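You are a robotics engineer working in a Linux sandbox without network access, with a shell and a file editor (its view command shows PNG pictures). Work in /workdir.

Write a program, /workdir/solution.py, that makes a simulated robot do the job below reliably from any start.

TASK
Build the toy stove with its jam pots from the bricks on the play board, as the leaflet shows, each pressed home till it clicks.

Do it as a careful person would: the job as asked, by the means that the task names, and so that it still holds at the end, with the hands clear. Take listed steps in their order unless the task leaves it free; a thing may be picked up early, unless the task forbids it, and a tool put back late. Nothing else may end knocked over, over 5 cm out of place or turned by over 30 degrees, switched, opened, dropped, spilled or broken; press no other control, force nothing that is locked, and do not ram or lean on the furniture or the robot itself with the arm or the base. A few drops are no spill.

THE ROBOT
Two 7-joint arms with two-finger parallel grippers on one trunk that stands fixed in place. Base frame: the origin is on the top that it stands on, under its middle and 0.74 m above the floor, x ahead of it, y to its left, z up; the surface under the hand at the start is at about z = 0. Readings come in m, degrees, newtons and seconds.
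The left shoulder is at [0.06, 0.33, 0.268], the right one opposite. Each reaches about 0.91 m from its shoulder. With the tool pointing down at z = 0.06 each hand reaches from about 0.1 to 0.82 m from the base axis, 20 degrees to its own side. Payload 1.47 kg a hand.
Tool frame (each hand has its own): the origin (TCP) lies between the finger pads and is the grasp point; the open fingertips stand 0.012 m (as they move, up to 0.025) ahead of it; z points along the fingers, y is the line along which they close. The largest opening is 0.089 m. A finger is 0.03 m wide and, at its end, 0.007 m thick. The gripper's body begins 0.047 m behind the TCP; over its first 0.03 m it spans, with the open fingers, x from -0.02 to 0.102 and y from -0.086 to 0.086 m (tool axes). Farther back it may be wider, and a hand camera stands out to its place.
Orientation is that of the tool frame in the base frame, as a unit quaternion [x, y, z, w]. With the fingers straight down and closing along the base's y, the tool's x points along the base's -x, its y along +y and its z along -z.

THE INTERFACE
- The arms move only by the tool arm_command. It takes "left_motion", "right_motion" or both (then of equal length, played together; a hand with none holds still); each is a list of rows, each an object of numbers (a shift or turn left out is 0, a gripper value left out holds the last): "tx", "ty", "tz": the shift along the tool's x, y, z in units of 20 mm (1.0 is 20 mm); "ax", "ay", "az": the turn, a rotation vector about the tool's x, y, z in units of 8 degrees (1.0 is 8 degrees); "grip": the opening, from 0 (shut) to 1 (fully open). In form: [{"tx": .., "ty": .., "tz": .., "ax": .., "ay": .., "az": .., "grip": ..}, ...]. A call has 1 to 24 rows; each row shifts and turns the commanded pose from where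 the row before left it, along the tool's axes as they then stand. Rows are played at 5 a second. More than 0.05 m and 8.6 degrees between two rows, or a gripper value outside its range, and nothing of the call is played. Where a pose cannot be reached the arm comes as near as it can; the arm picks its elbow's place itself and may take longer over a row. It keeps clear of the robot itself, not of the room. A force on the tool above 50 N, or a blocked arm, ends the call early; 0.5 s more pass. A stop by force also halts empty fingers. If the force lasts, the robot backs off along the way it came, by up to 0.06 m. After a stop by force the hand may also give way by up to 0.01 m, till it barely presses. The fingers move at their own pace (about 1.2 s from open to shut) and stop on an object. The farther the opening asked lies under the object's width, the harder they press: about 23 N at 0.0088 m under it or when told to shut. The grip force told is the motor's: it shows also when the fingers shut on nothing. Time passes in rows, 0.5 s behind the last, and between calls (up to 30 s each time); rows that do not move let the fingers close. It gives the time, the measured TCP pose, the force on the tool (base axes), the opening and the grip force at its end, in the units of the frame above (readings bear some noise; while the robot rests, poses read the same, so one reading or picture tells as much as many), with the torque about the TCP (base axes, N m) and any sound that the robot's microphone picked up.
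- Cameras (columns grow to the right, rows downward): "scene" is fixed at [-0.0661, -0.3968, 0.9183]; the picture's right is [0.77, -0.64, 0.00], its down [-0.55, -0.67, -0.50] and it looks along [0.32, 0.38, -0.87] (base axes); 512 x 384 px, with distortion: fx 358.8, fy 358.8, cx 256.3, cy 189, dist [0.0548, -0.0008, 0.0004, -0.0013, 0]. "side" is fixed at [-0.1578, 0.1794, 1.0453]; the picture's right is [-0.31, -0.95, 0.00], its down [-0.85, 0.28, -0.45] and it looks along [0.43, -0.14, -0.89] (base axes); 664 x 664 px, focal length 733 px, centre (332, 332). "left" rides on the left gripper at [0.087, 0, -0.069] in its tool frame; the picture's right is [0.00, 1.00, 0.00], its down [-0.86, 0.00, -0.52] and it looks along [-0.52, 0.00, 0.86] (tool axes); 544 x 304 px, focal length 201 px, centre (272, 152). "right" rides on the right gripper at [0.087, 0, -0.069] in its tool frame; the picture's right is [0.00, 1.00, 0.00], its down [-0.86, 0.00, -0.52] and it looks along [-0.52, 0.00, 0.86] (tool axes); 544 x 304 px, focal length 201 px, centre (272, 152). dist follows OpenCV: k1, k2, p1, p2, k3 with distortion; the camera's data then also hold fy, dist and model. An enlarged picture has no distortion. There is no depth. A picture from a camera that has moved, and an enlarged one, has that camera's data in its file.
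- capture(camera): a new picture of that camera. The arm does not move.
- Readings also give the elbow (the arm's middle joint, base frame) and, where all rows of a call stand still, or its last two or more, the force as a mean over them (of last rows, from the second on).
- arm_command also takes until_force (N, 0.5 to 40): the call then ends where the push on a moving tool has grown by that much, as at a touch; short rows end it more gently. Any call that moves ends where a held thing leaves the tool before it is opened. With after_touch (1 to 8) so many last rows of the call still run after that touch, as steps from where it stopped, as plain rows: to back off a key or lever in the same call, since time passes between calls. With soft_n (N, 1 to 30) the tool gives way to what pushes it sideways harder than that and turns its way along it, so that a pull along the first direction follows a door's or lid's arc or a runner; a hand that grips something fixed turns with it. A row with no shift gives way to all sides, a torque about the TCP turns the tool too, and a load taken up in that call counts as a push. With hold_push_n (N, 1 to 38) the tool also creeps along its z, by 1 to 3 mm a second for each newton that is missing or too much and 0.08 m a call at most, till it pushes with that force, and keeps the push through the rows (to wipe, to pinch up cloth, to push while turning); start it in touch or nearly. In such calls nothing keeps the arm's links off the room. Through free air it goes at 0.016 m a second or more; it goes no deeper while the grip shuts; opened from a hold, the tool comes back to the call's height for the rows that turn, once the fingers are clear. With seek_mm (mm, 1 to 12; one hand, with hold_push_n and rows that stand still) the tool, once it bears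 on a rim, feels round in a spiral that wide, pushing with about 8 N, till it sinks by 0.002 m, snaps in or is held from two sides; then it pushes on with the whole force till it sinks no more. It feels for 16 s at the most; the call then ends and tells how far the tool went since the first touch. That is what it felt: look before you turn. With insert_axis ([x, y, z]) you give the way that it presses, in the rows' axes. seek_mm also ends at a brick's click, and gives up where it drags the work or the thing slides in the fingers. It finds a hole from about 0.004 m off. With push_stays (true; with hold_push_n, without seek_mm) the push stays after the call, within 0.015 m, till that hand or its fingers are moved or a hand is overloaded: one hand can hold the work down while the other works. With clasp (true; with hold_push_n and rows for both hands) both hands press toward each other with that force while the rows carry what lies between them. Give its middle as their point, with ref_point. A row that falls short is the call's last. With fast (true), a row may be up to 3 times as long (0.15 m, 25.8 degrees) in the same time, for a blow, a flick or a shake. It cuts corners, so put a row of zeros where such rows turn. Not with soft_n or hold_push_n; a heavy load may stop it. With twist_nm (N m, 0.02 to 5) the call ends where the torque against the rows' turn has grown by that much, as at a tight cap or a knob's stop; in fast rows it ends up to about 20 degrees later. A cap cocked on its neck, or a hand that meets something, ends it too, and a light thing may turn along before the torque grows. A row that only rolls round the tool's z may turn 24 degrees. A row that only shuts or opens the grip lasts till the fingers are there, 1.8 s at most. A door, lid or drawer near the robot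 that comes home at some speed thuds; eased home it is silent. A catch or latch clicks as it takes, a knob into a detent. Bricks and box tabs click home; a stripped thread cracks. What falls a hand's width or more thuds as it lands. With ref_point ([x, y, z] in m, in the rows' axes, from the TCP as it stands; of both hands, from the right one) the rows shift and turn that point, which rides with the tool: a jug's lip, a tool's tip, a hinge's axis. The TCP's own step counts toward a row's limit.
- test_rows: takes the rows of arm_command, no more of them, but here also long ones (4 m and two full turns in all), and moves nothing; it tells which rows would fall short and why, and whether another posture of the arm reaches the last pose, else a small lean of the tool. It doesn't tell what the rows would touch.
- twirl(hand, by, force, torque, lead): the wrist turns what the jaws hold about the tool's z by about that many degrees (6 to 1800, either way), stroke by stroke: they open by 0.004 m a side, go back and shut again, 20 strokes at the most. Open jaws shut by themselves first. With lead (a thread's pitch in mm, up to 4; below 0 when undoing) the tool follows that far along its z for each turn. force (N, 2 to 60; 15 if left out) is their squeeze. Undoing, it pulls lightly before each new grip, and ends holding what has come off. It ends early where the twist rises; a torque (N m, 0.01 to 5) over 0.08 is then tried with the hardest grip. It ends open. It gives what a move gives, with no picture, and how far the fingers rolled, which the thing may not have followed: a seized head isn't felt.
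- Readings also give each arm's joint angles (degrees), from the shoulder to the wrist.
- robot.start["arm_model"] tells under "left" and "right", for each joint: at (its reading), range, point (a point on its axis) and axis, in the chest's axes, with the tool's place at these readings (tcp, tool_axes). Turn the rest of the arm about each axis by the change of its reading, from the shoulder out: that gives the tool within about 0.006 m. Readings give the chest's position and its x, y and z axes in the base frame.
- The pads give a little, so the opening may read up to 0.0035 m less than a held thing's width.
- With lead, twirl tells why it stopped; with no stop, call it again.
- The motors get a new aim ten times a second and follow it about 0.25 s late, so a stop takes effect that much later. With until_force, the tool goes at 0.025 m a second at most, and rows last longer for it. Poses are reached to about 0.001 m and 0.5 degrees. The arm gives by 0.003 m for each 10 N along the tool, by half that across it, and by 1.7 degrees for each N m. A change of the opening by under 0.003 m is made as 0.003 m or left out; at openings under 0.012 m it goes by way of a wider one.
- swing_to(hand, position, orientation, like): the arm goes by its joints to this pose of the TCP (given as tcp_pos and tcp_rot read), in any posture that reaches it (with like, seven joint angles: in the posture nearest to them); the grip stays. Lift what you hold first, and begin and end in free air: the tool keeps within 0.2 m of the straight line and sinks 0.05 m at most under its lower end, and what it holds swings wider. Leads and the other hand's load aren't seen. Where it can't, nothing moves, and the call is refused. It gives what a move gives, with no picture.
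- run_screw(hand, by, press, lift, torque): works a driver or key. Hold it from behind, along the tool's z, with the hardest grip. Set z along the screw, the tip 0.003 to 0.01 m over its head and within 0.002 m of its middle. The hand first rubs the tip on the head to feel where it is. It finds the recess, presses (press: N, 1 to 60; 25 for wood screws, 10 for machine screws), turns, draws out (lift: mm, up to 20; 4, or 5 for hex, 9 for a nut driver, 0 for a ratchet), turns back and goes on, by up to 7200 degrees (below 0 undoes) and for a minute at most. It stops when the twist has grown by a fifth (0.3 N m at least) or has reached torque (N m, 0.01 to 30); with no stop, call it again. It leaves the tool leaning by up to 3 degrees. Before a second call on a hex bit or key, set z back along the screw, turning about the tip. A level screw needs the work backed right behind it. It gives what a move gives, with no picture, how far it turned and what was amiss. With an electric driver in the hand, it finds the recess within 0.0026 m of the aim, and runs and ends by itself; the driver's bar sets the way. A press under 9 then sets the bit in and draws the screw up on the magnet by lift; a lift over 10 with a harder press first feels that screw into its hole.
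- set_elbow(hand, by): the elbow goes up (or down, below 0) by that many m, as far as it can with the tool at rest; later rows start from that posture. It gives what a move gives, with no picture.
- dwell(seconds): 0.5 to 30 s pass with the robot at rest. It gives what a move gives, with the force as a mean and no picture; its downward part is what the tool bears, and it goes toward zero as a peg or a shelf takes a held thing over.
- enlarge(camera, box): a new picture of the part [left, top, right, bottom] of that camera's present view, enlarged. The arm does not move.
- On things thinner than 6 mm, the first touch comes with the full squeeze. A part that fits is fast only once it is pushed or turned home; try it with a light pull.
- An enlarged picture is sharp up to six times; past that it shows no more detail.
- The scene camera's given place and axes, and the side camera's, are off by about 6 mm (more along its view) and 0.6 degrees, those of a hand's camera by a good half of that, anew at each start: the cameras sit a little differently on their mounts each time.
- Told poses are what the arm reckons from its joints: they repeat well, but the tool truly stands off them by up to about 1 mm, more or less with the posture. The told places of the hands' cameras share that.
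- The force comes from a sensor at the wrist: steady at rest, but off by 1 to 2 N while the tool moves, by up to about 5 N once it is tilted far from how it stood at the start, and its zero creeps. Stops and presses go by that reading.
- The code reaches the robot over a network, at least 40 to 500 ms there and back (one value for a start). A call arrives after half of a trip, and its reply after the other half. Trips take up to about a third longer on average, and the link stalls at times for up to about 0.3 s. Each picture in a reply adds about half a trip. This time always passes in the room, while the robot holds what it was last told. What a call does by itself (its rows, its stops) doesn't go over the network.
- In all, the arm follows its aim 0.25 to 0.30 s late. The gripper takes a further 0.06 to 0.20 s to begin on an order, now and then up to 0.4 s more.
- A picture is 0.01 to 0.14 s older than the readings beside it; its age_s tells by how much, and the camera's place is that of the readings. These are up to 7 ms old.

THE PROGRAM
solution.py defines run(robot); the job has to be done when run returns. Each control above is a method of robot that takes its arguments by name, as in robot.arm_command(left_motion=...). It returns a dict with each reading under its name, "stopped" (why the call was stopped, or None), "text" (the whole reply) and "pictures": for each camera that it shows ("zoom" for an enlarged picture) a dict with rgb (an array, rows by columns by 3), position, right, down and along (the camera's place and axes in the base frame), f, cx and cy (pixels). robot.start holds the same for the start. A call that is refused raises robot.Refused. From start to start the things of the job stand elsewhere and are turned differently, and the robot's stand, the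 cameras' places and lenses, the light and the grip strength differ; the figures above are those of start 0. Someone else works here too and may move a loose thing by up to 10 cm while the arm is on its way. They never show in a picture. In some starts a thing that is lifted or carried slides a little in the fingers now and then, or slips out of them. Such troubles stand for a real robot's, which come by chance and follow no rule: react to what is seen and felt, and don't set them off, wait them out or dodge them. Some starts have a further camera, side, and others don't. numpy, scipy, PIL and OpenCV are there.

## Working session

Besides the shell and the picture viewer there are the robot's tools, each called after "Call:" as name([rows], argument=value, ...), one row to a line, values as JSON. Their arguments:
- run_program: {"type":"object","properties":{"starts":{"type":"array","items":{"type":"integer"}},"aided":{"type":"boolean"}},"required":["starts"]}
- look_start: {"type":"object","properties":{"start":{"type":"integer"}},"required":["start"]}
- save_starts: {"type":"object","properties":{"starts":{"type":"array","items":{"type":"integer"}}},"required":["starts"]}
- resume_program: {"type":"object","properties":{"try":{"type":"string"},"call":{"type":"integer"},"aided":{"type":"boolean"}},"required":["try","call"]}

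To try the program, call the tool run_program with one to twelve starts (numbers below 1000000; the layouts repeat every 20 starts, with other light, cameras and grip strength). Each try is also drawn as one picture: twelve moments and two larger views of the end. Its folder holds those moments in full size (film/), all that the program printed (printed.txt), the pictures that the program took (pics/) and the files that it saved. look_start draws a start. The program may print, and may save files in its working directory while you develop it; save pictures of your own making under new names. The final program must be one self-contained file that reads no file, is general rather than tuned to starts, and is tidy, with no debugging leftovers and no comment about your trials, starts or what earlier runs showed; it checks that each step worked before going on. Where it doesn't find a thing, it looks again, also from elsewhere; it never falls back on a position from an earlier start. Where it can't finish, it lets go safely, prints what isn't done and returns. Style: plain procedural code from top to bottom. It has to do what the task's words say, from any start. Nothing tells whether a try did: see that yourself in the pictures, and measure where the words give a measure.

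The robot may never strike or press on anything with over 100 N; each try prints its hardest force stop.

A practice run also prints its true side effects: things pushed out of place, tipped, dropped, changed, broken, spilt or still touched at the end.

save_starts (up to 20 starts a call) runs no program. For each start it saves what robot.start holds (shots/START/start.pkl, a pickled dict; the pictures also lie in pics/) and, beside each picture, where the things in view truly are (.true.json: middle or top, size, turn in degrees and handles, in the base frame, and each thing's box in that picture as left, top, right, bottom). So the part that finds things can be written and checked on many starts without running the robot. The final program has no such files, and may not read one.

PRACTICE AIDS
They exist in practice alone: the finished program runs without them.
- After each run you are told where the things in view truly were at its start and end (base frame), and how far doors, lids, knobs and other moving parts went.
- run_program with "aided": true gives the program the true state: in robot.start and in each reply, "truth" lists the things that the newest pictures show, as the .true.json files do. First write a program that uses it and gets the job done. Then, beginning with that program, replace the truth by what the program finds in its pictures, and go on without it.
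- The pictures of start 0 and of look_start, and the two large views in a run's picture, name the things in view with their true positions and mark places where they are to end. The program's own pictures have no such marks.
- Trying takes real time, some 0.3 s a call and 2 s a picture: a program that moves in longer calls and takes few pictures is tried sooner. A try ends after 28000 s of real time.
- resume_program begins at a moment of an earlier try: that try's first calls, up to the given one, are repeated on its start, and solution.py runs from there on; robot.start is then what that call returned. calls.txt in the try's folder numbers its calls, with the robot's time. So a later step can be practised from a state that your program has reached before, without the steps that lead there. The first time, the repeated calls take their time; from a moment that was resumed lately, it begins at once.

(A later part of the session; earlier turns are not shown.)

```bash
cd /workdir && cat src/e_look.py src/f_find.py
```

```text
# ---------------------------------------------------------------- looking

UNSURE_HEIGHTS = np.arange(-5, 6) * 0.003


def look(job, hand, point=None, span=None):
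    """A view from a hand's camera: all of it, or enlarged to a height of span (m) round a point."""
    if point is None:
        picture = job["robot"].capture(camera=hand)["pictures"][hand]
    else:
        lens = dict(job["lens"][hand], T=tool_pose(job, hand) @ job["mount"][hand] @ job["correction"][hand])
        half = lens["size"] / 2 * np.clip(span / pixel_size(lens, point) / lens["size"][1], 1 / 6, 1)
        middle = np.clip(project(lens, point), half, lens["size"] - half)
        box = [float(v) for v in (*(middle - half), *(middle + half))]
        picture = job["robot"].enlarge(camera=hand, box=box)["pictures"]["zoom"]
    view = make_view(picture, job["correction"][hand])
    view["fingers"] = finger_solids(tool_pose(job, hand), width_of(job, hand))
    view["hand"] = hand
    keep(job, view)  #D
    return view


def pixel_grid(view):
    return np.dstack(np.meshgrid(*map(np.arange, view["size"])))


def silhouette(view, solids):
    mask = np.zeros(view["size"][::-1], np.uint8)
    angles = np.arange(24) * np.pi / 12
    for T, half, is_round in solids:
        ring = np.column_stack([np.cos(angles), np.sin(angles)]) if is_round else [(1, 1), (1, -1), (-1, 1), (-1, -1)]
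        points = apply(T, np.array([(x, y, z) for x, y in ring for z in (-1, 1)]) * half)
        if (apply(inverse(view["T"]), points)[:, 2] > 0.005).all():
            cv2.fillConvexPoly(mask, cv2.convexHull(np.int32(np.round(project(view, points)))), 1)
    return mask


def learn_tones(job, view):
    """The board's tone, from round the base plate, and the table's, for this camera."""
    places = on_level(view, pixel_grid(view), BOARD)
    outside = (np.abs(apply(inverse(job["plate"]), places)[..., :2]) - half_size("base plate")[:2]).max(-1)
    board = np.median(view["tone"][(outside > 0.015) & (outside < 0.07) & (places[..., 0] > job["plate"][0, 3])], 0)
    warm = (view["tone"][..., 0] > board[0] + 0.5) & (view["tone"][..., 2] > board[2] - 0.7) & (outside < 0.35)
    job["tones"][view["hand"]] = board, np.median(view["tone"][warm], 0) if warm.any() else board + (0.7, 0.03, 0)


def bare_ground(job, view):
    """The pixels that show the board, and those that show the board or the table."""
    board, table = job["tones"][view["hand"]]
    warmth, greenness, light = (view["tone"] - board).transpose(2, 0, 1)
    warmth = warmth / (table[0] - board[0])
    plain = (np.abs(greenness - np.clip(warmth, 0, 1) * (table[1] - board[1])) < 0.075) & (light > -1.15)
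    on_board, on_table = plain & (np.abs(warmth) < 0.2), plain & (warmth > 0.72) & (warmth < 1.4)
    seam = cv2.dilate(np.uint8(on_board), disc(3)) & cv2.dilate(np.uint8(on_table), disc(3))
    return on_board, cv2.medianBlur(np.uint8(on_board | on_table | (plain & (seam > 0))), 3) > 0


def search(view, parts, guesses, reach, blockers=()):
    """The poses that the guesses slide to, with their weight of evidence, the best first."""
    found = []
    for T in guesses:
        rows = visible_edges(parts, T, view["T"][:3, 3], blockers, 0.0012)
        score, T = slide_search(view, rows, T, reach)
        found.append(((score - 0.2) * np.sqrt(len(rows)), T))
    return sorted(found, key=lambda entry: -entry[0])


def outline_error(job, view, T, blockers):
    """The share of the base plate's area by which its green disagrees with this pose. Glare may pale it."""
    inside = silhouette(view, [body_solid("base plate", T)])
    covered = silhouette(view, [body_solid(shape, T @ seat) for shape, seat in job["model"][1:]] + list(blockers))
    near = silhouette(view, [(T, half_size("base plate") + (0.03, 0.03, 0), False)])
    margin = disc(0.004 / pixel_size(view, T[:3, 3]))
    counted = (near > 0) & (cv2.dilate(covered, margin) == 0)
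    within, beyond = counted & (cv2.erode(inside, margin) > 0), counted & (cv2.dilate(inside, margin) == 0)
    if not within.any() or not beyond.any():
        return 1.0
    greenness = view["tone"][..., 1] - np.percentile(view["tone"][..., 1][beyond], 35)
    return ((greenness[within] < 0.03).sum() + (greenness[beyond] > 0.2).sum()) / within.sum()


def nearer_and_farther(view, T, heights):
    """The pose moved along the line of sight by each of these heights."""
    way = view["T"][:3, 3] - T[:3, 3]
    return [pose(way / way[2] * height) @ T for height in heights]


def fit_plate(job, view, guess, reach, turns=(0,), heights=(0,), blockers=()):
    """The pose of the base plate, with all that is built on it, near a guess; None if it isn't there.
    The studs give the grid, and the outline tells which of its places is the right one."""
    model, blockers = job["model"], view["fingers"] + list(blockers)
    T = search(view, model, [guess @ spin("z", turn) for turn in turns], reach, blockers)[0][1]
    T = search(view, model, nearer_and_farther(view, T, heights), 0.006, blockers)[0][1]
    if outline_error(job, view, T, blockers) > 0.03:
        quarter = -90 * np.sign(wrap(heading(T[:3, 0]) - heading(guess[:3, 0])))
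        places = [T @ pose((i * PITCH, j * PITCH, 0)) @ spin("z", turn)
                  for turn in (0, quarter) for i in (0, -1, 1, -2, 2) for j in (0, -1, 1, -2, 2)]
        T = min(places, key=lambda place: outline_error(job, view, place, blockers))
    if len(turns) > 1 or norm(T[:3, 3] - guess[:3, 3]) > 0.003:
        T = search(view, model, [T @ spin("z", turn) for turn in (-3, -1.5, 0, 1.5, 3)], 0.005, blockers)[0][1]
    T, quality = refine([view], model, T, blockers, (T, (0.01, 0.01, 0.004, 0.02, 0.02, 0.1)))
    error = outline_error(job, view, T, blockers)
    log(job, "  plate", fmt(T), "q %.2f outline %.3f" % (quality, error))  #D
    return T if quality > 0.5 and error < 0.06 else None


def spot_plate(job, hand, blockers=()):
    """Look for the base plate anywhere in this hand's view."""
    wide = look(job, hand)
    greenness = wide["tone"][..., 1]
    mask = np.uint8(greenness > np.median(greenness) + 0.11) & (1 - silhouette(wide, wide["fingers"]))
    labels, count = ndimage.label(cv2.dilate(cv2.morphologyEx(mask, cv2.MORPH_OPEN, disc(1)), disc(3)))
    patches = []
    for label in range(1, count + 1):
        pixels = np.argwhere((labels == label) & (mask > 0))[:, ::-1]
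        middle, sides, _ = cv2.minAreaRect(np.float32(on_level(wide, pixels, BOARD + FLAT)[:, :2]))
        patches.append((abs(max(sides) - 8 * PITCH) + abs(min(sides) - 6 * PITCH), middle))
    for misfit, middle in sorted(patches)[:3]:
        if misfit < 0.09 and norm(middle) < 0.7:
            guess = pose((*middle, BOARD)) @ spin("z", heading(job["plate"][:3, 0]))
            view = look(job, hand, guess[:3, 3] + (0, 0, 0.02), 0.2)
            T = fit_plate(job, view, guess, 0.035, range(-45, 46, 3), UNSURE_HEIGHTS, blockers)
            if T is not None:
                job["plate"] = level_pose(T, BOARD)
                if hand not in job["tones"]:
                    learn_tones(job, wide)
                return True
    return False


def find_plate(job, hand, blockers=()):
    """Bring the base plate's pose up to date: it is loose, and may have been moved."""
    T = fit_plate(job, look(job, hand, job["plate"][:3, 3] + (0, 0, 0.02), 0.16), job["plate"], 0.012, blockers=blockers)
    if T is not None:
        job["plate"] = level_pose(T, BOARD)
    return T is not None or spot_plate(job, hand, blockers)


def level_pose(T, z):
    return pose((*T[:2, 3], z)) @ spin("z", heading(T[:3, 0]))


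def calibrate(job, hand):
    """Find how the hand's camera really sits, from views of the base plate at several turns of the wrist."""
    sightings, plate = [], job["plate"]
    bearing = heading(plate[:2, 3] - job["shoulder"][hand])
    rolls = (290, 220, 140, 70) if wrist_roll(job, hand, tool_pose(job, hand)) > 180 else (70, 140, 220, 290)
    for roll, height in zip(rolls, (0.17, 0.12, 0.12, 0.17)):
        position = (downward((*plate[:2, 3], height), bearing + roll) @ pose((-0.02, 0, 0)))[:3, 3]
        if sweep(job, hand, downward(pushed_out(job, hand, position), bearing + roll)):
            view = look(job, hand, plate[:3, 3], 0.16)
            T = fit_plate(job, view, plate, 0.015, heights=UNSURE_HEIGHTS)
            if T is not None:
                sightings.append((view["told"], inverse(view["T"]) @ T))
    corners = half_size("base plate") * [(1, 1, 2), (1, -1, 2), (-1, 1, 2), (-1, -1, 2)]

    def errors(x):
        truth = apply(pose((x[6], x[7], 0)) @ plate @ spin("z", x[8]), corners)
        misses = [apply(told @ pose(x[:3], x[3:6]) @ seen, corners) - truth for told, seen in sightings]
        return np.concatenate([np.ravel(misses), 0.05 * x[:3], 0.03 * x[3:6]])

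    if len(sightings) < 3:
        return False
    x = least_squares(errors, np.zeros(9), x_scale=[0.001] * 3 + [0.01] * 3 + [0.001, 0.001, 1]).x
    log(job, "calibration", hand, fmt(pose(x[:3], x[3:6])), "worst %.2f" % (1000 * np.abs(errors(x)[:-6]).max()))  #D
    if np.abs(errors(x)[:-6]).max() > 0.002:
        return False
    job["correction"][hand] = pose(x[:3], x[3:6])
    job["plate"] = pose((x[6], x[7], 0)) @ plate @ spin("z", x[8])
    return True


def map_view(job, view, on_board, bare):
    """Enter what a whole view shows of the table into the map."""
    eye = view["T"][:3, 3]
    points = np.dstack([CELLS, np.full(CELLS.shape[:2], BOARD / 2)])
    pixels, slant = project(view, points), norm(CELLS - eye[:2]) / eye[2]
    seen = in_picture(view, pixels, 1) & (slant < 2.2)
    seen &= sample(cv2.dilate(silhouette(view, view["fingers"]), disc(5)), pixels) == 0
    seen[seen] = ~hidden(points[seen], eye, robot_solids(job, 0.006))
    job["slant of seen"] = np.where(seen, np.minimum(job["slant of seen"], slant), job["slant of seen"])
    free = seen & (sample(np.float32(bare), pixels) > 0.5)
    job["slant of bare"] = np.where(free, np.minimum(job["slant of bare"], slant), job["slant of bare"])
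    job["board"] |= seen & (slant < 1.2) & (sample(np.float32(on_board), pixels) > 0.5)
    return seen, free


# ---------------------------------------------------------------- finding the loose bricks

RANGE = 0.58


def alone(shape):
    return [(shape, np.eye(4))]


def colour_of(job, view, shape, T, blockers):
    """Which of the colours that this shape comes in the brick has; None if it has none of them."""
    margin = disc(0.001 / pixel_size(view, T[:3, 3]))
    mask = cv2.erode(silhouette(view, [body_solid(shape, T)]), margin) > silhouette(view, blockers)
    if not mask.any():
        return None
    board, table = job["tones"][view["hand"]]
    warmth, greenness, light = (view["tone"][mask] - (board + table) / 2).T
    job["tone log"] = np.round([np.percentile(warmth, (20, 50, 80)), np.percentile(greenness, (20, 50, 80)), np.percentile(light, (15, 50, 85))], 2).ravel()  #D
    if np.percentile(warmth, 80) > 0.5:
        likely = ["yellow", "orange", "red"]
    elif np.median(warmth) < -0.2 or np.median(greenness) < -0.15:
        likely = ["purple" if np.median(greenness) < 0.45 * np.median(warmth) else "blue"]
    else:
        likely = ["white", "grey", "black"] if np.percentile(light, 15) > -0.85 else ["black", "grey", "white"]
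    return next((colour for colour in likely if (colour, shape) in [step[:2] for step in STEPS]), None)


def outline_misfit(view, bare, shape, T, others):
    """The share of a brick's upper face that shows bare ground, and the share just round the brick that doesn't."""
    size, (centre, half, is_round) = pixel_size(view, T[:3, 3]), body_solid(shape, T)
    inside, free = silhouette(view, solids_of(shape, T)), cv2.dilate(silhouette(view, others), disc(0.003 / size)) == 0
    axis = np.abs(T[2, :3]).argmax()
    lifted = pose(T[:3, axis] * np.sign(T[2, axis]) * 1.8 * half[axis]) @ centre
    upper = inside & silhouette(view, [(lifted, half, is_round)])
    within = (cv2.erode(upper, disc(0.0015 / size)) > 0) & free
    beyond = (cv2.dilate(inside, disc(0.008 / size)) > cv2.dilate(inside, disc(0.003 / size))) & free
    return (bare & within).sum() / (within.sum() + 1), (~bare & beyond).sum() / (beyond.sum() + 1)


def resting(shape, middle, floor, turn):
    """The brick in this orientation, lying on the floor with its middle over this point."""
    depth = -apply(turn, surface_points(shape) - (0, 0, SHAPES[shape][2] / 2))[:, 2].min()
    return pose((*middle[:2], floor + depth)) @ turn @ pose((0, 0, -SHAPES[shape][2] / 2))


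def upright_turns(shape):
    step = 15 if SHAPES[shape][0] < 3 else 6 if SHAPES[shape][0] < 6 else 4
    return [spin("z", yaw) for yaw in range(0, symmetry(shape), step)]


def fallen_turns(shape):
    sides = [spin("x", 90)] + ([spin("y", 90)] if shape in ("2x3 brick", "1x2 brick") else [])
    step = 10 if SHAPES[shape][0] < 6 else 5
    turns = [spin("z", yaw) @ side for side in sides for yaw in range(0, 360, step)] if SHAPES[shape][2] == TALL else []
    return turns + [turn @ spin("x", 180) for turn in upright_turns(shape)]


def grounded(view, shape, T):
    """The pose moved along the line of sight onto the table or the board, if it is about there."""
    if tilt_of(T) < 2.5:
        middle = middle_of(shape, T)
        T = pose(middle) @ level_pose(pose() @ spin("z", heading(T[:3, 0])), -SHAPES[shape][2] / 2)
    lowest = apply(T, surface_points(shape))[:, 2].min()
    change = (BOARD if lowest > BOARD / 2 else 0) - lowest
    return nearer_and_farther(view, T, [change])[0] if abs(change) <= BOARD / 2 else T


def unexplained(view, shape, T, blockers):
    """The share of the clear edges within a brick's outline that its model doesn't have."""
    size = pixel_size(view, T[:3, 3])
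    inside = cv2.erode(silhouette(view, [body_solid(shape, T)]), disc(0.001 / size)) > silhouette(view, blockers)
    pixels = project(view, apply(T, visible_edges(alone(shape), T, view["T"][:3, 3], (), 0.0006)[:, :3]))
    drawn = np.zeros(inside.shape, np.uint8)
    drawn[tuple(np.round(pixels[in_picture(view, pixels)]).astype(int).T[::-1])] = 1
    weight = view["strength"] ** 4 * inside
    return weight[cv2.dilate(drawn, disc(max(0.001 / size, 2))) == 0].sum() / (weight.sum() + 1e-9)


def fitted(job, view, bare, shape, T, others):
    """A brick fitted from this pose, with its merit."""
    blockers = view["fingers"]
    for _ in range(2):
        T, quality = refine([view], alone(shape), T, blockers, (T, (0.004, 0.004, 0.002, 0.15, 0.15, 0.15)), 0.0016)
    holes, spill = outline_misfit(view, bare, shape, T, others + blockers)
    colour = colour_of(job, view, shape, T, blockers)
    sunk = max(-0.003 - apply(T, surface_points(shape))[:, 2].min(), 0)
    odd = unexplained(view, shape, T, blockers)
    return {"colour": colour, "shape": shape, "T": grounded(view, shape, T), "quality": quality, "holes": holes,
            "tone": job.get("tone log"), "raw": T, "odd": odd,  #D
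            "merit": quality - holes - 0.6 * spill - 0.4 * odd - 50 * sunk - (colour is None)}


def best_fit(job, view, bare, shape, guesses, reach, others, tries=1):
    found = search(view, alone(shape), guesses, reach, view["fingers"])[:tries]
    return max((fitted(job, view, bare, shape, T, others) for _, T in found), key=lambda fit: fit["merit"])


def solids_round(job, spot):
    """The model, and the loose bricks but the one at this spot."""
    here = [brick for brick in job["loose"] if norm(middle_of(brick["shape"], brick["T"])[:2] - spot[:2]) < 0.02]
    return [body_solid(shape, T) for shape, T in all_parts(job, here)]


def shapes_left(job):
    return [shape for shape in SHAPES if shape in {step[1] for step in STEPS[len(job["model"]) - 1:]}]


def identify(job, view, spot, reach):
    """The brick that lies near a spot; None if no shape fits."""
    bare, floor = bare_ground(job, view)[1], float(cell_value(job["floor"], spot))
    shapes, others = shapes_left(job), solids_round(job, spot)

    def guesses(shape, turns):
        return [resting(shape, spot, floor, turn) for turn in turns]

    def leaning(fit):
        middle = middle_of(fit["shape"], fit["T"])
        level = pose(turn=turn_of(level_pose(fit["T"], 0)))
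        return [resting(fit["shape"], middle, 0, pose(turn=np.radians(lean) * np.array([np.cos(way), np.sin(way), 0]))
                        @ level @ spin("z", yaw))
                for lean in (9, 18) for way in np.arange(8) * np.pi / 4 for yaw in (-6, 0, 6)]

    def ranked(fits):
        return sorted(fits, key=lambda fit: -fit["merit"])

    def upright(tries):
        return [best_fit(job, view, bare, shape, guesses(shape, upright_turns(shape)), reach, others, tries) for shape in shapes]

    fits = ranked(upright(1))
    if fits[0]["merit"] < 0.65:
        fits = ranked(upright(3))
        fits = ranked(fits + [best_fit(job, view, bare, fit["shape"], leaning(fit), 0.012, others, 2) for fit in fits[:3]])
    if fits[0]["merit"] < 0.55:
        fits = ranked(fits + [best_fit(job, view, bare, shape, guesses(shape, fallen_turns(shape)), reach, others, 2)
                              for shape in shapes])
    log(job, "  identify", np.round(spot * 1000), *["| %s m%.2f q%.2f h%.2f o%.2f t%.0f" % (f["shape"], f["merit"], f["quality"], f["holes"], f["odd"], tilt_of(f["T"])) for f in fits[:3]])  #D
    best = fits[0]
    return best if best["merit"] > 0.42 and best["quality"] > 0.5 and best["holes"] < 0.25 else None


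def remember(job, brick):
    """Enter a brick, in place of any that was thought to lie there."""
    middle = middle_of(brick["shape"], brick["T"])
    job["loose"] = [other for other in job["loose"] if norm(middle_of(other["shape"], other["T"]) - middle) > 0.014] + [brick]
    log(job, "  found", brick["colour"], brick["shape"], fmt(brick["T"]), "raw z %.1f" % (1000 * brick.get("raw", brick["T"])[2, 3]), "m %.2f" % brick.get("merit", 0), brick.get("tone"))  #D


def forget(job, brick):
    job["loose"] = [other for other in job["loose"] if other is not brick]


def look_again(job, hand, brick):
    """Look closely at where a brick should lie. Gives the brick that does lie there, or None."""
    shape, spot = brick["shape"], middle_of(brick["shape"], brick["T"])
    view = look(job, hand, spot, 0.045 + 2 * half_size(shape).max())
    guesses = [brick["T"] @ spin("z", yaw) for yaw in (0, -4, 4)]
    seen = best_fit(job, view, bare_ground(job, view)[1], shape, guesses, 0.006, solids_round(job, spot))
    forget(job, brick)
    job["last seen"] = spot
    if seen["merit"] < 0.55:
        log(job, "  doubt m%.2f q%.2f" % (seen["merit"], seen["quality"]))  #D
        other = identify(job, view, spot, 0.025)
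        if seen["merit"] < 0.42 or (other and other["merit"] > seen["merit"] + 0.08):
            seen = other
    if seen:
        remember(job, seen)
    return seen


def glance(job, hand):
    """Take a whole view, bring the map and the list of bricks up to date, and look closely at what is new."""
    wide = look(job, hand)
    on_board, bare = bare_ground(job, wide)
    labels, _ = ndimage.label(bare)
    bare &= np.bincount(labels.ravel())[labels] > 600
    seen, free = map_view(job, wide, on_board & bare, bare)
    job["loose"] = [brick for brick in job["loose"] if not in_picture(wide, project(wide, brick["T"][:3, 3]), 10)
                    or outline_misfit(wide, bare, brick["shape"], brick["T"], wide["fingers"])[0] < 0.4]
    update_room(job)
    eye = wide["T"][:3, 3]
    pixels = project(wide, np.dstack([CELLS, np.full(seen.shape, BOARD / 2)]))
    cut_off = ~in_picture(wide, pixels, 5) | (sample(cv2.dilate(silhouette(wide, wide["fingers"]), disc(9)), pixels) > 0)
    large = cv2.dilate(cv2.morphologyEx(np.uint8(~free), cv2.MORPH_OPEN, disc(0.042 / CELL)), disc(0.01 / CELL))
    near = (norm(CELLS - eye[:2]) < 1.3 * eye[2]) & (norm(CELLS - job["centre"]) < RANGE)
    new = seen & ~free & (large == 0) & near
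    job["cleared"] |= free & near
    for _ in range(30):
        known = cv2.dilate(silhouette(wide, [solid for part in all_parts(job) for solid in solids_of(*part)]), disc(3))
        new &= sample(known, pixels) == 0
        labels, count = ndimage.label(cv2.morphologyEx(np.uint8(new), cv2.MORPH_OPEN, np.ones((3, 3))))
        if not count:
            break
        patch = labels == 1 + np.bincount(labels.ravel())[1:].argmax()
        spot, brick = on_level(wide, pixels[patch].mean(0), 0.014), None
        if not (patch & cut_off).any():
            brick = identify(job, look(job, hand, spot, 0.13), spot, 0.012 + 0.3 * np.ptp(CELLS[patch], axis=0).max())
        if brick:
            remember(job, brick)
        if not brick or patch.sum() * CELL ** 2 < 0.002:
            new &= ~patch
        else:
            new &= norm(CELLS - CELLS[patch].mean(0)) > 0.008
    update_room(job)


def missing(job):
    """The kinds of brick that are still to be built in but whose place isn't known."""
    wanted = [step[:2] for step in STEPS[len(job["model"]) - 1:]]
    for brick in job["loose"]:
        if (brick["colour"], brick["shape"]) in wanted:
            wanted.remove((brick["colour"], brick["shape"]))
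    return wanted


def in_sight(job, hand, tool, points):
    """Which points on the table this hand's camera would see well from a pose, with the fingers open."""
    lens = dict(job["lens"][hand], T=tool @ job["mount"][hand])
    eye = lens["T"][:3, 3]
    solids = robot_solids(job, 0.015) + [body_solid(shape, T) for shape, T in built_parts(job)[1::3]]
    solids += [(T, half + 0.004, False) for T, half, _ in finger_solids(tool, OPENING)]
    seen = in_picture(lens, project(lens, points), 25) & (norm(points[:, :2] - eye[:2]) < 1.1 * eye[2])
    seen[seen] = ~hidden(points[seen], eye, solids)
    return seen


def hunt(job, found):
    """Look from one place after another until found() is true: each time from where most is in sight of the
    ground that hasn't been seen bare yet, above all near the place where a brick was seen last."""
    if found():
        return True
    cells = CELLS[::4, ::4].reshape(-1, 2)
    cells = cells[(norm(cells - job["centre"]) < RANGE) & (cell_value(job["room"], cells) > 0.01)]
    points, views = np.column_stack([cells, np.full(len(cells), 0.01)]), []
    for hand, x, y, yaw in product(HANDS, (0.1, 0.2, 0.3, 0.4), np.arange(-1, 5) * 0.12, range(0, 360, 45)):
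        tool = downward((x, job["centre"][1] + HANDS[hand] * y, LOOKOUT), yaw)
        if effort(job, hand, tool) < 2 and gap_to_tall_things(job, tool, gripper_boxes(OPENING, OPENING)) > 0.03:
            views.append((hand, tool, in_sight(job, hand, tool, points)))
    likely = np.ones(len(cells))
    if job["last seen"] is not None:
        likely += 100 * np.exp(-(norm(cells - job["last seen"][:2]) / 0.1) ** 2)
    for _ in range(min(16, len(views))):
        open_ground = ~job["cleared"] & (cv2.dilate(np.uint8(footprints(job)), disc(3)) == 0)
        weights = likely * cell_value(open_ground, cells)
        worth = [weights[seen].sum() / (3 + effort(job, hand, tool) + (hand != job["busy"])) for hand, tool, seen in views]
        hand, tool, seen = views.pop(int(np.argmax(worth)))
        likely[seen] *= 0.5
        take_turn(job, hand)
        if travel(job, hand, tool, OPENING):
            glance(job, hand)
        if found():
            return True
    return False
```

```bash
cd /workdir && cat src/g_plan.py src/h_hand.py
```

```text
# ---------------------------------------------------------------- choosing how to hold a brick
# A hold is a shape, its pose H in the tool's axes and its width between the fingers.

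GIVE = 0.003
MARGIN = 0.004
WIDEST = 0.075


def cheapest(options, surcharge):
    """The option of least cost, from (cost, option) pairs and a further cost that is slow to work out."""
    least, best = np.inf, None
    for cost, option in sorted(options, key=lambda pair: pair[0]):
        if cost >= least:
            break
        cost += surcharge(option)
        if cost < least:
            least, best = cost, option
    return best and dict(best, cost=least)


def shortfall(gap, least, ample):
    """A cost that grows as a gap shrinks below what is ample."""
    return np.inf if gap < least else 3 * max((ample - gap) / (ample - least), 0) ** 2


def closing_frames(shape, up, step):
    """Axes, within the brick's, whose z is the side that lies up and whose y is a line to close along."""
    is_round = SHAPES[shape][3]
    if np.abs(up).argmax() == 2:
        frame, step = spin("x", 0 if up[2] > 0 else 180), step if is_round else 90
    else:
        frame, step = spin("z", heading(up) if is_round else 90 * round(heading(up) / 90)) @ spin("y", 90), 90
    return [frame @ spin("z", yaw) for yaw in range(0, 360, step)]


def holds_on(shape, frames, pitches, offsets):
    """Holds that bite well enough, each with its cost. The tool is pitched about the closing line and offset
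    across it, and the fingertips end a little above the brick's underside or above studs there."""
    for frame in frames:
        points = apply(inverse(frame), surface_points(shape))
        low, high = points.min(0), points.max(0)
        middle, width = (low + high) / 2, high[1] - low[1]
        faces = points[points[:, 1] < low[1] + 0.0002], points[points[:, 1] > high[1] - 0.0002]
        lifts = [lift + max(high[2] - low[2] - 0.032, 0) for lift in (0.0013, 0.0045, 0.008, 0.0105)]
        for pitch, offset, lift in product(pitches if width < WIDEST else (), offsets, lifts):
            height = low[2] + lift + FINGER_HALF * abs(np.sin(np.radians(pitch)))
            tips = pose((middle[0] + offset, middle[1], height)) @ spin("y", 180 + pitch)
            x, _, z = zip(*[apply(inverse(tips), face).T for face in faces])
            bite = min(np.minimum(-z[k], FINGER_HALF - np.abs(x[k])).max() for k in (0, 1))
            if bite > 0.003:
                H = inverse(frame @ tips @ pose((0, 0, -tip_reach(width - GIVE))))
                cost = 0.02 / min(bite, 0.011) + abs(pitch) / 12 + 50 * abs(offset) + 0.002 / (lift + 0.003)
                yield cost, {"shape": shape, "H": H, "width": width}


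def boxes_round(hold):
    return gripper_boxes(hold["width"] - GIVE, hold["width"] + 2 * MARGIN)


def seat_obstacles(job, step, skip=()):
    """Points that the gripper could meet at a step's seat, in the seat's axes."""
    seat = job["plate"] @ seat_of(step)
    points = apply(inverse(seat), obstacle_points(job, seat[:3, 3], skip))
    under = (np.abs(points[:, :2]) < half_size(step[1])[:2]).all(1) & (points[:, 2] < STUD_H + 0.0005)
    return points[(points[:, 2] > 0.0005) & ~under]


def seat_holds(job, step, skip):
    """The holds with which a step's brick can be pressed home, each with its cost."""
    shape, points = step[1], seat_obstacles(job, step, skip)
    if (np.abs(points - (0, 0, SHAPES[shape][2] / 2)) < half_size(shape) - 0.001).all(1).any():
        return []
    holds = holds_on(shape, closing_frames(shape, (0, 0, 1), 15), (0, -10, 10), np.arange(-3, 4) * 0.0025)
    holds = [(cost + shortfall(gap_to_points(inverse(hold["H"]), boxes_round(hold), points), 0.0018, 0.004), hold)
             for cost, hold in holds]
    least = min(cost for cost, _ in holds)
    return [(cost, hold) for cost, hold in holds if cost < min(least + 3, 100)]


def effort(job, hand, tool, inner=0.195):
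    """What it costs this hand to work at a pose, with the other one parked."""
    wrist = tool[:3, 3] - WRIST * tool[:3, 2]
    apart = min(norm(point[:2] - job["parking"][other_hand(hand)][:2, 3]) for point in (tool[:3, 3], wrist))
    return strain(job, hand, tool, inner) + shortfall(apart, 0.2, 0.3) + 0.1 * (hand != job["busy"])


def crowding(job, hand, tool, hold, obstacles):
    """What it costs to open or shut the fingers round a brick at a pose."""
    for tried_hand, tried in job["tried"]:
        if tried_hand == hand and norm(tried[:3, 3] - tool[:3, 3]) < 0.02 and norm(turn_of(inverse(tried) @ tool)) < 0.3:
            return np.inf
    boxes = boxes_round(hold)
    if gap_to_floor(job, tool, boxes) < 0.0006 or lowest_of(tool, boxes[1:]) < BOARD + 0.004:
        return np.inf
    cost = shortfall(gap_to_tall_things(job, tool, boxes), 0.003, 0.025)
    return cost if cost == np.inf else cost + shortfall(gap_to_points(tool, boxes, obstacles), 0.0015, 0.008)


def best_pick(job, options, further=lambda plan: 0):
    obstacles = {}

    def surcharge(plan):
        brick = plan["brick"]
        if id(brick) not in obstacles:
            obstacles[id(brick)] = obstacle_points(job, brick["T"][:3, 3], [brick])
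        cost = crowding(job, plan["hand"], plan["tool"], plan["hold"], obstacles[id(brick)])
        return cost if cost == np.inf else cost + further(plan)

    return cheapest(options, surcharge)


def direct_plan(job, step, bricks, holds):
    """The best way to take one of these bricks so that the same hand can press it home; None if there is none."""
    options, seat = [], job["plate"] @ seat_of(step)
    for (cost, hold), hand in product(holds, HANDS):
        placing = inverse(hold["H"])
        cost += effort(job, hand, seat @ placing, 0.212) + np.where(hand in job["unfit"], np.inf, 0)
        for brick, turn in product(bricks if cost < np.inf else (), range(0, 360, symmetry(step[1]))):
            if tilt_of(brick["T"]) < 30:
                tool = brick["T"] @ spin("z", turn) @ placing
                plan = {"hand": hand, "brick": brick, "tool": tool, "placing": placing,
                        "hold": dict(hold, H=inverse(tool) @ brick["T"])}
                options.append((cost + effort(job, hand, tool), plan))
    return best_pick(job, options)


def turns_needed(shape, up):
    """How many quarter turns, each with a new grip, set a brick upright that lies with this side up."""
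    if abs(up[2]) > 0.7:
        return 0 if up[2] > 0 else 2
    return 1 if 2 * np.abs(np.cross(up, (0, 0, 1))) @ half_size(shape) < WIDEST else 2


def ways_to_rest(hold):
    """The tool's poses, each with its cost, that stand a held brick on a floor at the origin."""
    shape, H = hold["shape"], hold["H"]
    across = np.cross(H[1, :3], (0, 0, 1))
    sides = [across / (norm(across) + 1e-9)] if SHAPES[shape][3] else list(np.eye(3)[:2])
    for side, sign in product(sides + [np.array([0, 0, 1])], (1, -1)):
        up = sign * H[:3, :3] @ side
        if up[2] < -0.48 and abs(up[1]) < 0.3:
            tool = downward((0, 0, 0), 0)
            axis = np.cross(tool[:3, :3] @ up, (0, 0, 1))
            tool = pose(turn=axis * np.arccos(min(-up[2], 1)) / (norm(axis) + 1e-12)) @ tool
            middle = middle_of(shape, tool @ H)
            tool = pose((-middle[0], -middle[1], -apply(tool @ H, surface_points(shape))[:, 2].min())) @ tool
            boxes = boxes_round(hold)
            drop = max(0.001 - lowest_of(tool, boxes[:1]), 0.0105 - lowest_of(tool, boxes[1:]), 0)
            if drop < 0.0045:
                yield 20 * turns_needed(shape, sign * side) + 600 * drop, pose((0, 0, drop)) @ tool


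def relay_plan(job, bricks):
    """The best way to take one of these bricks only to set it down, upright or nearer to that, in the open."""
    options = []
    for brick in bricks:
        shape, up = brick["shape"], brick["T"][2, :3]
        frames = closing_frames(shape, up, 30)
        reach = max(half_size(shape).max(), 0.016)
        pitches = (0, -12, 12, -24, 24, -35, 35, -45, 45, -55, 55)
        for (cost, hold), hand in product(holds_on(shape, frames, pitches, np.linspace(-reach, reach, 9)), HANDS):
            tool = brick["T"] @ inverse(hold["H"])
            options.append((cost + effort(job, hand, tool),
                            {"hand": hand, "brick": brick, "tool": tool, "placing": None, "hold": hold}))
    least = 20 * max(min(turns_needed(brick["shape"], brick["T"][2, :3]) for brick in bricks) - 1, 0)
    return best_pick(job, options, lambda plan: min([np.inf] + [cost for cost, _ in ways_to_rest(plan["hold"])]) - least)


def free_spots(job, shape):
    """Places on even, bare ground with room for a brick and the fingers, the nearest to the model first."""
    taken = footprints(job) | (job["room"] < 0.05) | (job["slant of bare"] > 1.5)
    taken |= cv2.morphologyEx(np.uint8(job["floor"] > 0), cv2.MORPH_GRADIENT, disc(1)) > 0
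    clear = ndimage.distance_transform_edt(~taken) * CELL > norm(half_size(shape)[:2]) + 0.02
    spots = CELLS[::8, ::8][clear[::8, ::8]]
    return spots[np.argsort(norm(spots - job["plate"][:2, 3] - (0.1, 0)))][:60]


def resting_plan(job, hand, hold, step, holds):
    """Where to set a held brick down: upright if may be, and if it is the step's, where it can be taken for that."""
    options = []
    for (cost, tool), spot, yaw in product(ways_to_rest(hold), free_spots(job, hold["shape"]), range(0, 360, 30)):
        tool = pose((*spot, cell_value(job["floor"], spot))) @ spin("z", yaw) @ tool
        cost += effort(job, hand, tool, 0.212) + 4 * norm(spot - job["plate"][:2, 3] - (0.1, 0))
        options.append((cost, {"tool": tool}))
    checked = {}

    def surcharge(option):
        tool = option["tool"]
        brick = {"shape": hold["shape"], "T": tool @ hold["H"]}
        cost = crowding(job, hand, tool, hold, obstacle_points(job, tool[:3, 3]))
        if cost < np.inf and holds and tilt_of(brick["T"]) < 30:
            place = tuple(np.round(brick["T"][:2, 3], 2))
            if place not in checked:
                checked[place] = direct_plan(job, step, [brick], sorted(holds, key=lambda pair: pair[0])[:24]) is not None
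            cost += 0 if checked[place] else 10
        return cost

    return cheapest(options, surcharge)


# ---------------------------------------------------------------- taking bricks and pressing them home

STIFFNESS = 2600
HOVER = 0.008


def above(T, height):
    return pose((0, 0, height)) @ T


def holding(job, hand, hold):
    return -0.006 < width_of(job, hand) - hold["width"] < 0.003


def feel_to(job, hand, poses):
    """Move gently; false if the tool meets something on the way."""
    return move(job, hand, poses, until_force=6)


def back_out(job, hand, distance=0.05):
    move(job, hand, [tool_pose(job, hand) @ pose((0, 0, -distance))])


def pick_up(job, plan):
    """Go over a brick, look at it once more, take it and lift it."""
    hand, brick, hold = plan["hand"], plan["brick"], plan["hold"]
    take_turn(job, hand)
    hover = plan["tool"] @ pose((0, 0, -0.06))
    if not travel(job, hand, hover, hold["width"] + 2 * MARGIN, beyond=[plan["tool"]]):
        job["tried"].append((hand, plan["tool"]))
        return False
    seen = look_again(job, hand, brick)
    if seen is None:
        return False
    change = inverse(brick["T"]) @ seen["T"]
    log(job, "  again", fmt(change))  #D
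    if (seen["colour"], seen["shape"]) != (brick["colour"], brick["shape"]) \
            or norm(change[:3, 3]) > 0.004 or norm(turn_of(change)) > np.radians(8):
        return False
    tool = seen["T"] @ inverse(hold["H"])
    move(job, hand, [tool @ pose((0, 0, -0.04))])
    feel_to(job, hand, [tool])
    if norm(tool_pose(job, hand)[:3, 3] - tool[:3, 3]) < 0.002:
        hold["H"] = inverse(tool_pose(job, hand)) @ seen["T"]
        set_width(job, hand, 0)
        if holding(job, hand, hold):
            forget(job, seen)
            job["last seen"], job["held"][hand] = seen["T"][:3, 3], dict(hold, colour=seen["colour"])
            move(job, hand, [raised(tool_pose(job, hand), tool[2, 3] + 0.03)])
            return True
        set_width(job, hand, hold["width"] + 2 * MARGIN)
    job["tried"].append((hand, tool))
    back_out(job, hand)
    return False


def held_solids(job, hand):
    hold = job["held"][hand]
    return solids_of(hold["shape"], tool_pose(job, hand) @ hold["H"])


def measure_hold(job, hand, view=None):
    """Find how the brick sits between the fingers, where it may have slid or turned."""
    hold, tool = job["held"][hand], tool_pose(job, hand)
    shape, parts = hold["shape"], alone(hold["shape"])
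    view = view or look(job, hand, middle_of(shape, tool @ hold["H"]), 0.03 + 2 * half_size(shape).max())
    pads = pose((0, 0, tip_reach(hold["width"]) - 0.005))

    def fit(guesses, reach):
        T = search(view, parts, [tool @ H for H in guesses], reach, view["fingers"])[0][1]
        return refine([view], parts, T, view["fingers"], (T, (0.002, 0.002, 0.002, 0.05, 0.05, 0.1)))

    T, quality = fit([hold["H"]], 0.002)
    if quality < 0.6 or norm((inverse(tool) @ T)[:3, 3] - hold["H"][:3, 3]) > 0.0015:
        yaws = (-12, 0, 12) if shape.startswith("round") else (0,)
        slid = [pose((0, 0, down)) @ pads @ spin("y", pitch) @ inverse(pads) @ hold["H"] @ spin("z", yaw)
                for down in (-0.004, 0, 0.004, 0.008) for pitch in range(-30, 31, 6) for yaw in yaws]
        T, quality = max((T, quality), fit(slid, 0.012), key=lambda result: result[1])
    log(job, "  hold", fmt(inverse(hold["H"]) @ inverse(tool) @ T), "q %.2f" % quality, "H", fmt(inverse(tool) @ T))  #D
    if quality > 0.45:
        hold["H"] = inverse(tool) @ T
    return quality > 0.45


def seating_pose(seat, hold, placing):
    """The tool's pose, turned about as planned, that has the held brick on its seat."""
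    turn = heading((placing @ hold["H"])[:3, 0])
    if symmetry(hold["shape"]) >= 90:
        turn -= wrap(turn, symmetry(hold["shape"]))
    return seat @ spin("z", turn) @ inverse(hold["H"])


def away_from_neighbours(job, step):
    """The direction, in the seat's axes, that leads off the bricks which stand close beside it."""
    points, half = seat_obstacles(job, step), half_size(step[1])[:2]
    points = points[(points[:, 2] > STUD_H + 0.001) & (np.abs(points[:, :2]) < half + 0.002).all(1), :2]
    way = -(np.sign(points) * (np.abs(points) > half)).sum(0)
    way = np.sign(way) * (np.abs(way) > 0.5 * np.abs(way).max())
    return np.array([*way, 0])


def push_down(job, hand, travel_limit, force):
    """Push straight down till the force is reached, then take it off; true if a brick clicked."""
    clicks, rest = job["clicks"], job["read"][hand + "_contact_force"][2]
    move(job, hand, [above(tool_pose(job, hand), -travel_limit - force / STIFFNESS)], 0.0013, until_force=force)
    load = job["read"][hand + "_contact_force"][2] - rest
    if load > 4:
        move(job, hand, [above(tool_pose(job, hand), (load - 1) / STIFFNESS)])
    return job["clicks"] > clicks


def reach_seat(job, hand, step, placing):
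    """Carry the brick to a place over its seat, from where the model is seen as it stands now."""
    hold = job["held"][hand]
    top = max(apply(seat, surface_points(shape))[:, 2].max() for shape, seat in job["model"])
    height = max(top + 0.02 - seat_of(step)[2, 3], 0.035)
    for _ in range(3):
        before = job["plate"]
        goal = seating_pose(before @ seat_of(step), hold, placing)
        if strain(job, hand, goal) == np.inf or not travel(job, hand, above(goal, height), load=hold, beyond=[goal]):
            return False
        if not (holding(job, hand, hold) and measure_hold(job, hand) and find_plate(job, hand, held_solids(job, hand))):
            return False
        if norm(job["plate"][:3, 3] - before[:3, 3]) < 0.012:
            return True
    return False


def press_on(job, hand, step, placing):
    """Lower the held brick onto its studs and press. True once it is on them, whether or not it has clicked."""
    hold, seat, away = job["held"][hand], seat_of(step), away_from_neighbours(job, step)
    obstacles, force = seat_obstacles(job, step), 20
    for attempt in range(3):
        tool = seating_pose(np.eye(4), hold, placing)
        if gap_to_points(tool, boxes_round(hold), obstacles) < 0.0008 or tool[2, 2] > -0.9:
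            return False
        goal = job["plate"] @ seat @ pose(0.002 * away + (0, 0, HOVER)) @ tool
        if attempt == 0:
            move(job, hand, [above(goal, max(tool_pose(job, hand)[2, 3] - goal[2, 3] - 0.004, 0))])
        if not feel_to(job, hand, [goal]) or not holding(job, hand, hold):
            return False
        view = look(job, hand, (job["plate"] @ seat)[:3, 3], 0.11)
        seen = measure_hold(job, hand, view) and fit_plate(job, view, job["plate"], 0.005, blockers=held_solids(job, hand))
        if seen is None or seen is False:
            return False
        job["plate"] = level_pose(seen, BOARD)
        goal = seating_pose(seen @ seat @ pose(0.0003 * away), hold, placing)
        log(job, "  hover", fmt(inverse(goal @ hold["H"]) @ tool_pose(job, hand) @ hold["H"]))  #D
        if norm((inverse(goal) @ tool_pose(job, hand))[:2, 3]) > 0.005:
            continue
        move(job, hand, [above(goal, 0.0052)])
        log(job, "  before", fmt(inverse(goal @ hold["H"]) @ tool_pose(job, hand) @ hold["H"]))  #D
        clicked = push_down(job, hand, 0.007, force)
        log(job, "  after", clicked, fmt(inverse(goal @ hold["H"]) @ tool_pose(job, hand) @ hold["H"]))  #D
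        if clicked or tool_pose(job, hand)[2, 3] - goal[2, 3] < 0.003:
            job["clicked"] = clicked
            return True
        move(job, hand, [above(goal, HOVER + 0.004)])
    return False


def let_go(job, hand):
    set_width(job, hand, job["held"].pop(hand)["width"] + 2 * MARGIN)


def stands_proud(job, hand, step):
    """By how much a step's brick stands above its seat; None if it isn't there."""
    shape, seat = step[1], seat_of(step)
    view = look(job, hand, middle_of(shape, job["plate"] @ seat), 0.12)
    plate = fit_plate(job, view, job["plate"], 0.006, blockers=solids_of(shape, job["plate"] @ seat))
    if plate is None:
        return None
    job["plate"] = level_pose(plate, BOARD)
    blockers = view["fingers"] + [body_solid(part, plate @ P) for part, P in job["model"]]
    T = search(view, alone(shape), [above(plate @ seat, lift) for lift in (0, 0.002)], 0.001, blockers)[0][1]
    T, quality = refine([view], alone(shape), T, blockers, (plate @ seat, (0.00005, 0.00005, 0.004, 0.03, 0.03, 0.01)))
    log(job, "  proud", fmt(inverse(plate @ seat) @ T), "q %.2f" % quality)  #D
    foot = half_size(shape) * [(1, 1, 0), (1, -1, 0), (-1, 1, 0), (-1, -1, 0)]
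    return apply(inverse(plate @ seat) @ T, foot)[:, 2].max() if quality > 0.5 else None


def press_with_tips(job, hand, step, placing, force):
    """Press a brick that sits on its studs with the shut fingertips."""
    set_width(job, hand, 0)
    tool = job["plate"] @ seat_of(step) @ placing
    top = (job["plate"] @ seat_of(step))[2, 3] + SHAPES[step[1]][2] + STUD_H
    tool = above(tool, top - lowest_of(tool, gripper_boxes(0, 0)[:1]))
    feel_to(job, hand, [above(tool, 0.006)])
    clicked = push_down(job, hand, 0.007, force)
    move(job, hand, [above(tool, 0.035)], width=0.04)
    return clicked


def fit_on(job, hand, step, placing):
    """Build the held brick in, and see that it is home."""
    if not (reach_seat(job, hand, step, placing) and press_on(job, hand, step, placing)):
        return False
    let_go(job, hand)
    job["last seen"] = job["plate"][:3, 3]
    move(job, hand, [above(tool_pose(job, hand), 0.05)])
    clicked = job["clicked"]
    for force in (30, 38, None):
        proud = stands_proud(job, hand, step)
        if proud is None or (proud < 0.0012 and (clicked or force is None)):
            return proud is not None
        if force:
            clicked |= press_with_tips(job, hand, step, placing, force)
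    return False


def put_down(job, hand, step=None, holds=()):
    """Set the held brick down on a free spot."""
    hold = job["held"][hand]
    move(job, hand, [raised(tool_pose(job, hand), 0.13)])
    for _ in range(6):
        if not holding(job, hand, hold):
            return
        measure_hold(job, hand)
        plan = resting_plan(job, hand, hold, step, holds if step and step[:2] == (hold["colour"], hold["shape"]) else ())
        if plan is None:
            return
        job["tried"].append((hand, plan["tool"]))
        if travel(job, hand, above(plan["tool"], 0.025), load=hold, beyond=[plan["tool"]]) and holding(job, hand, hold):
            before = hold["H"]
            measure_hold(job, hand)
            feel_to(job, hand, [plan["tool"] @ before @ inverse(hold["H"])])
            T = tool_pose(job, hand) @ hold["H"]
            let_go(job, hand)
            back_out(job, hand, 0.06)
            job["tried"].pop()
            brick = {"colour": hold["colour"], "shape": hold["shape"], "T": T}
            remember(job, brick)
            look_again(job, hand, brick)
            return
```

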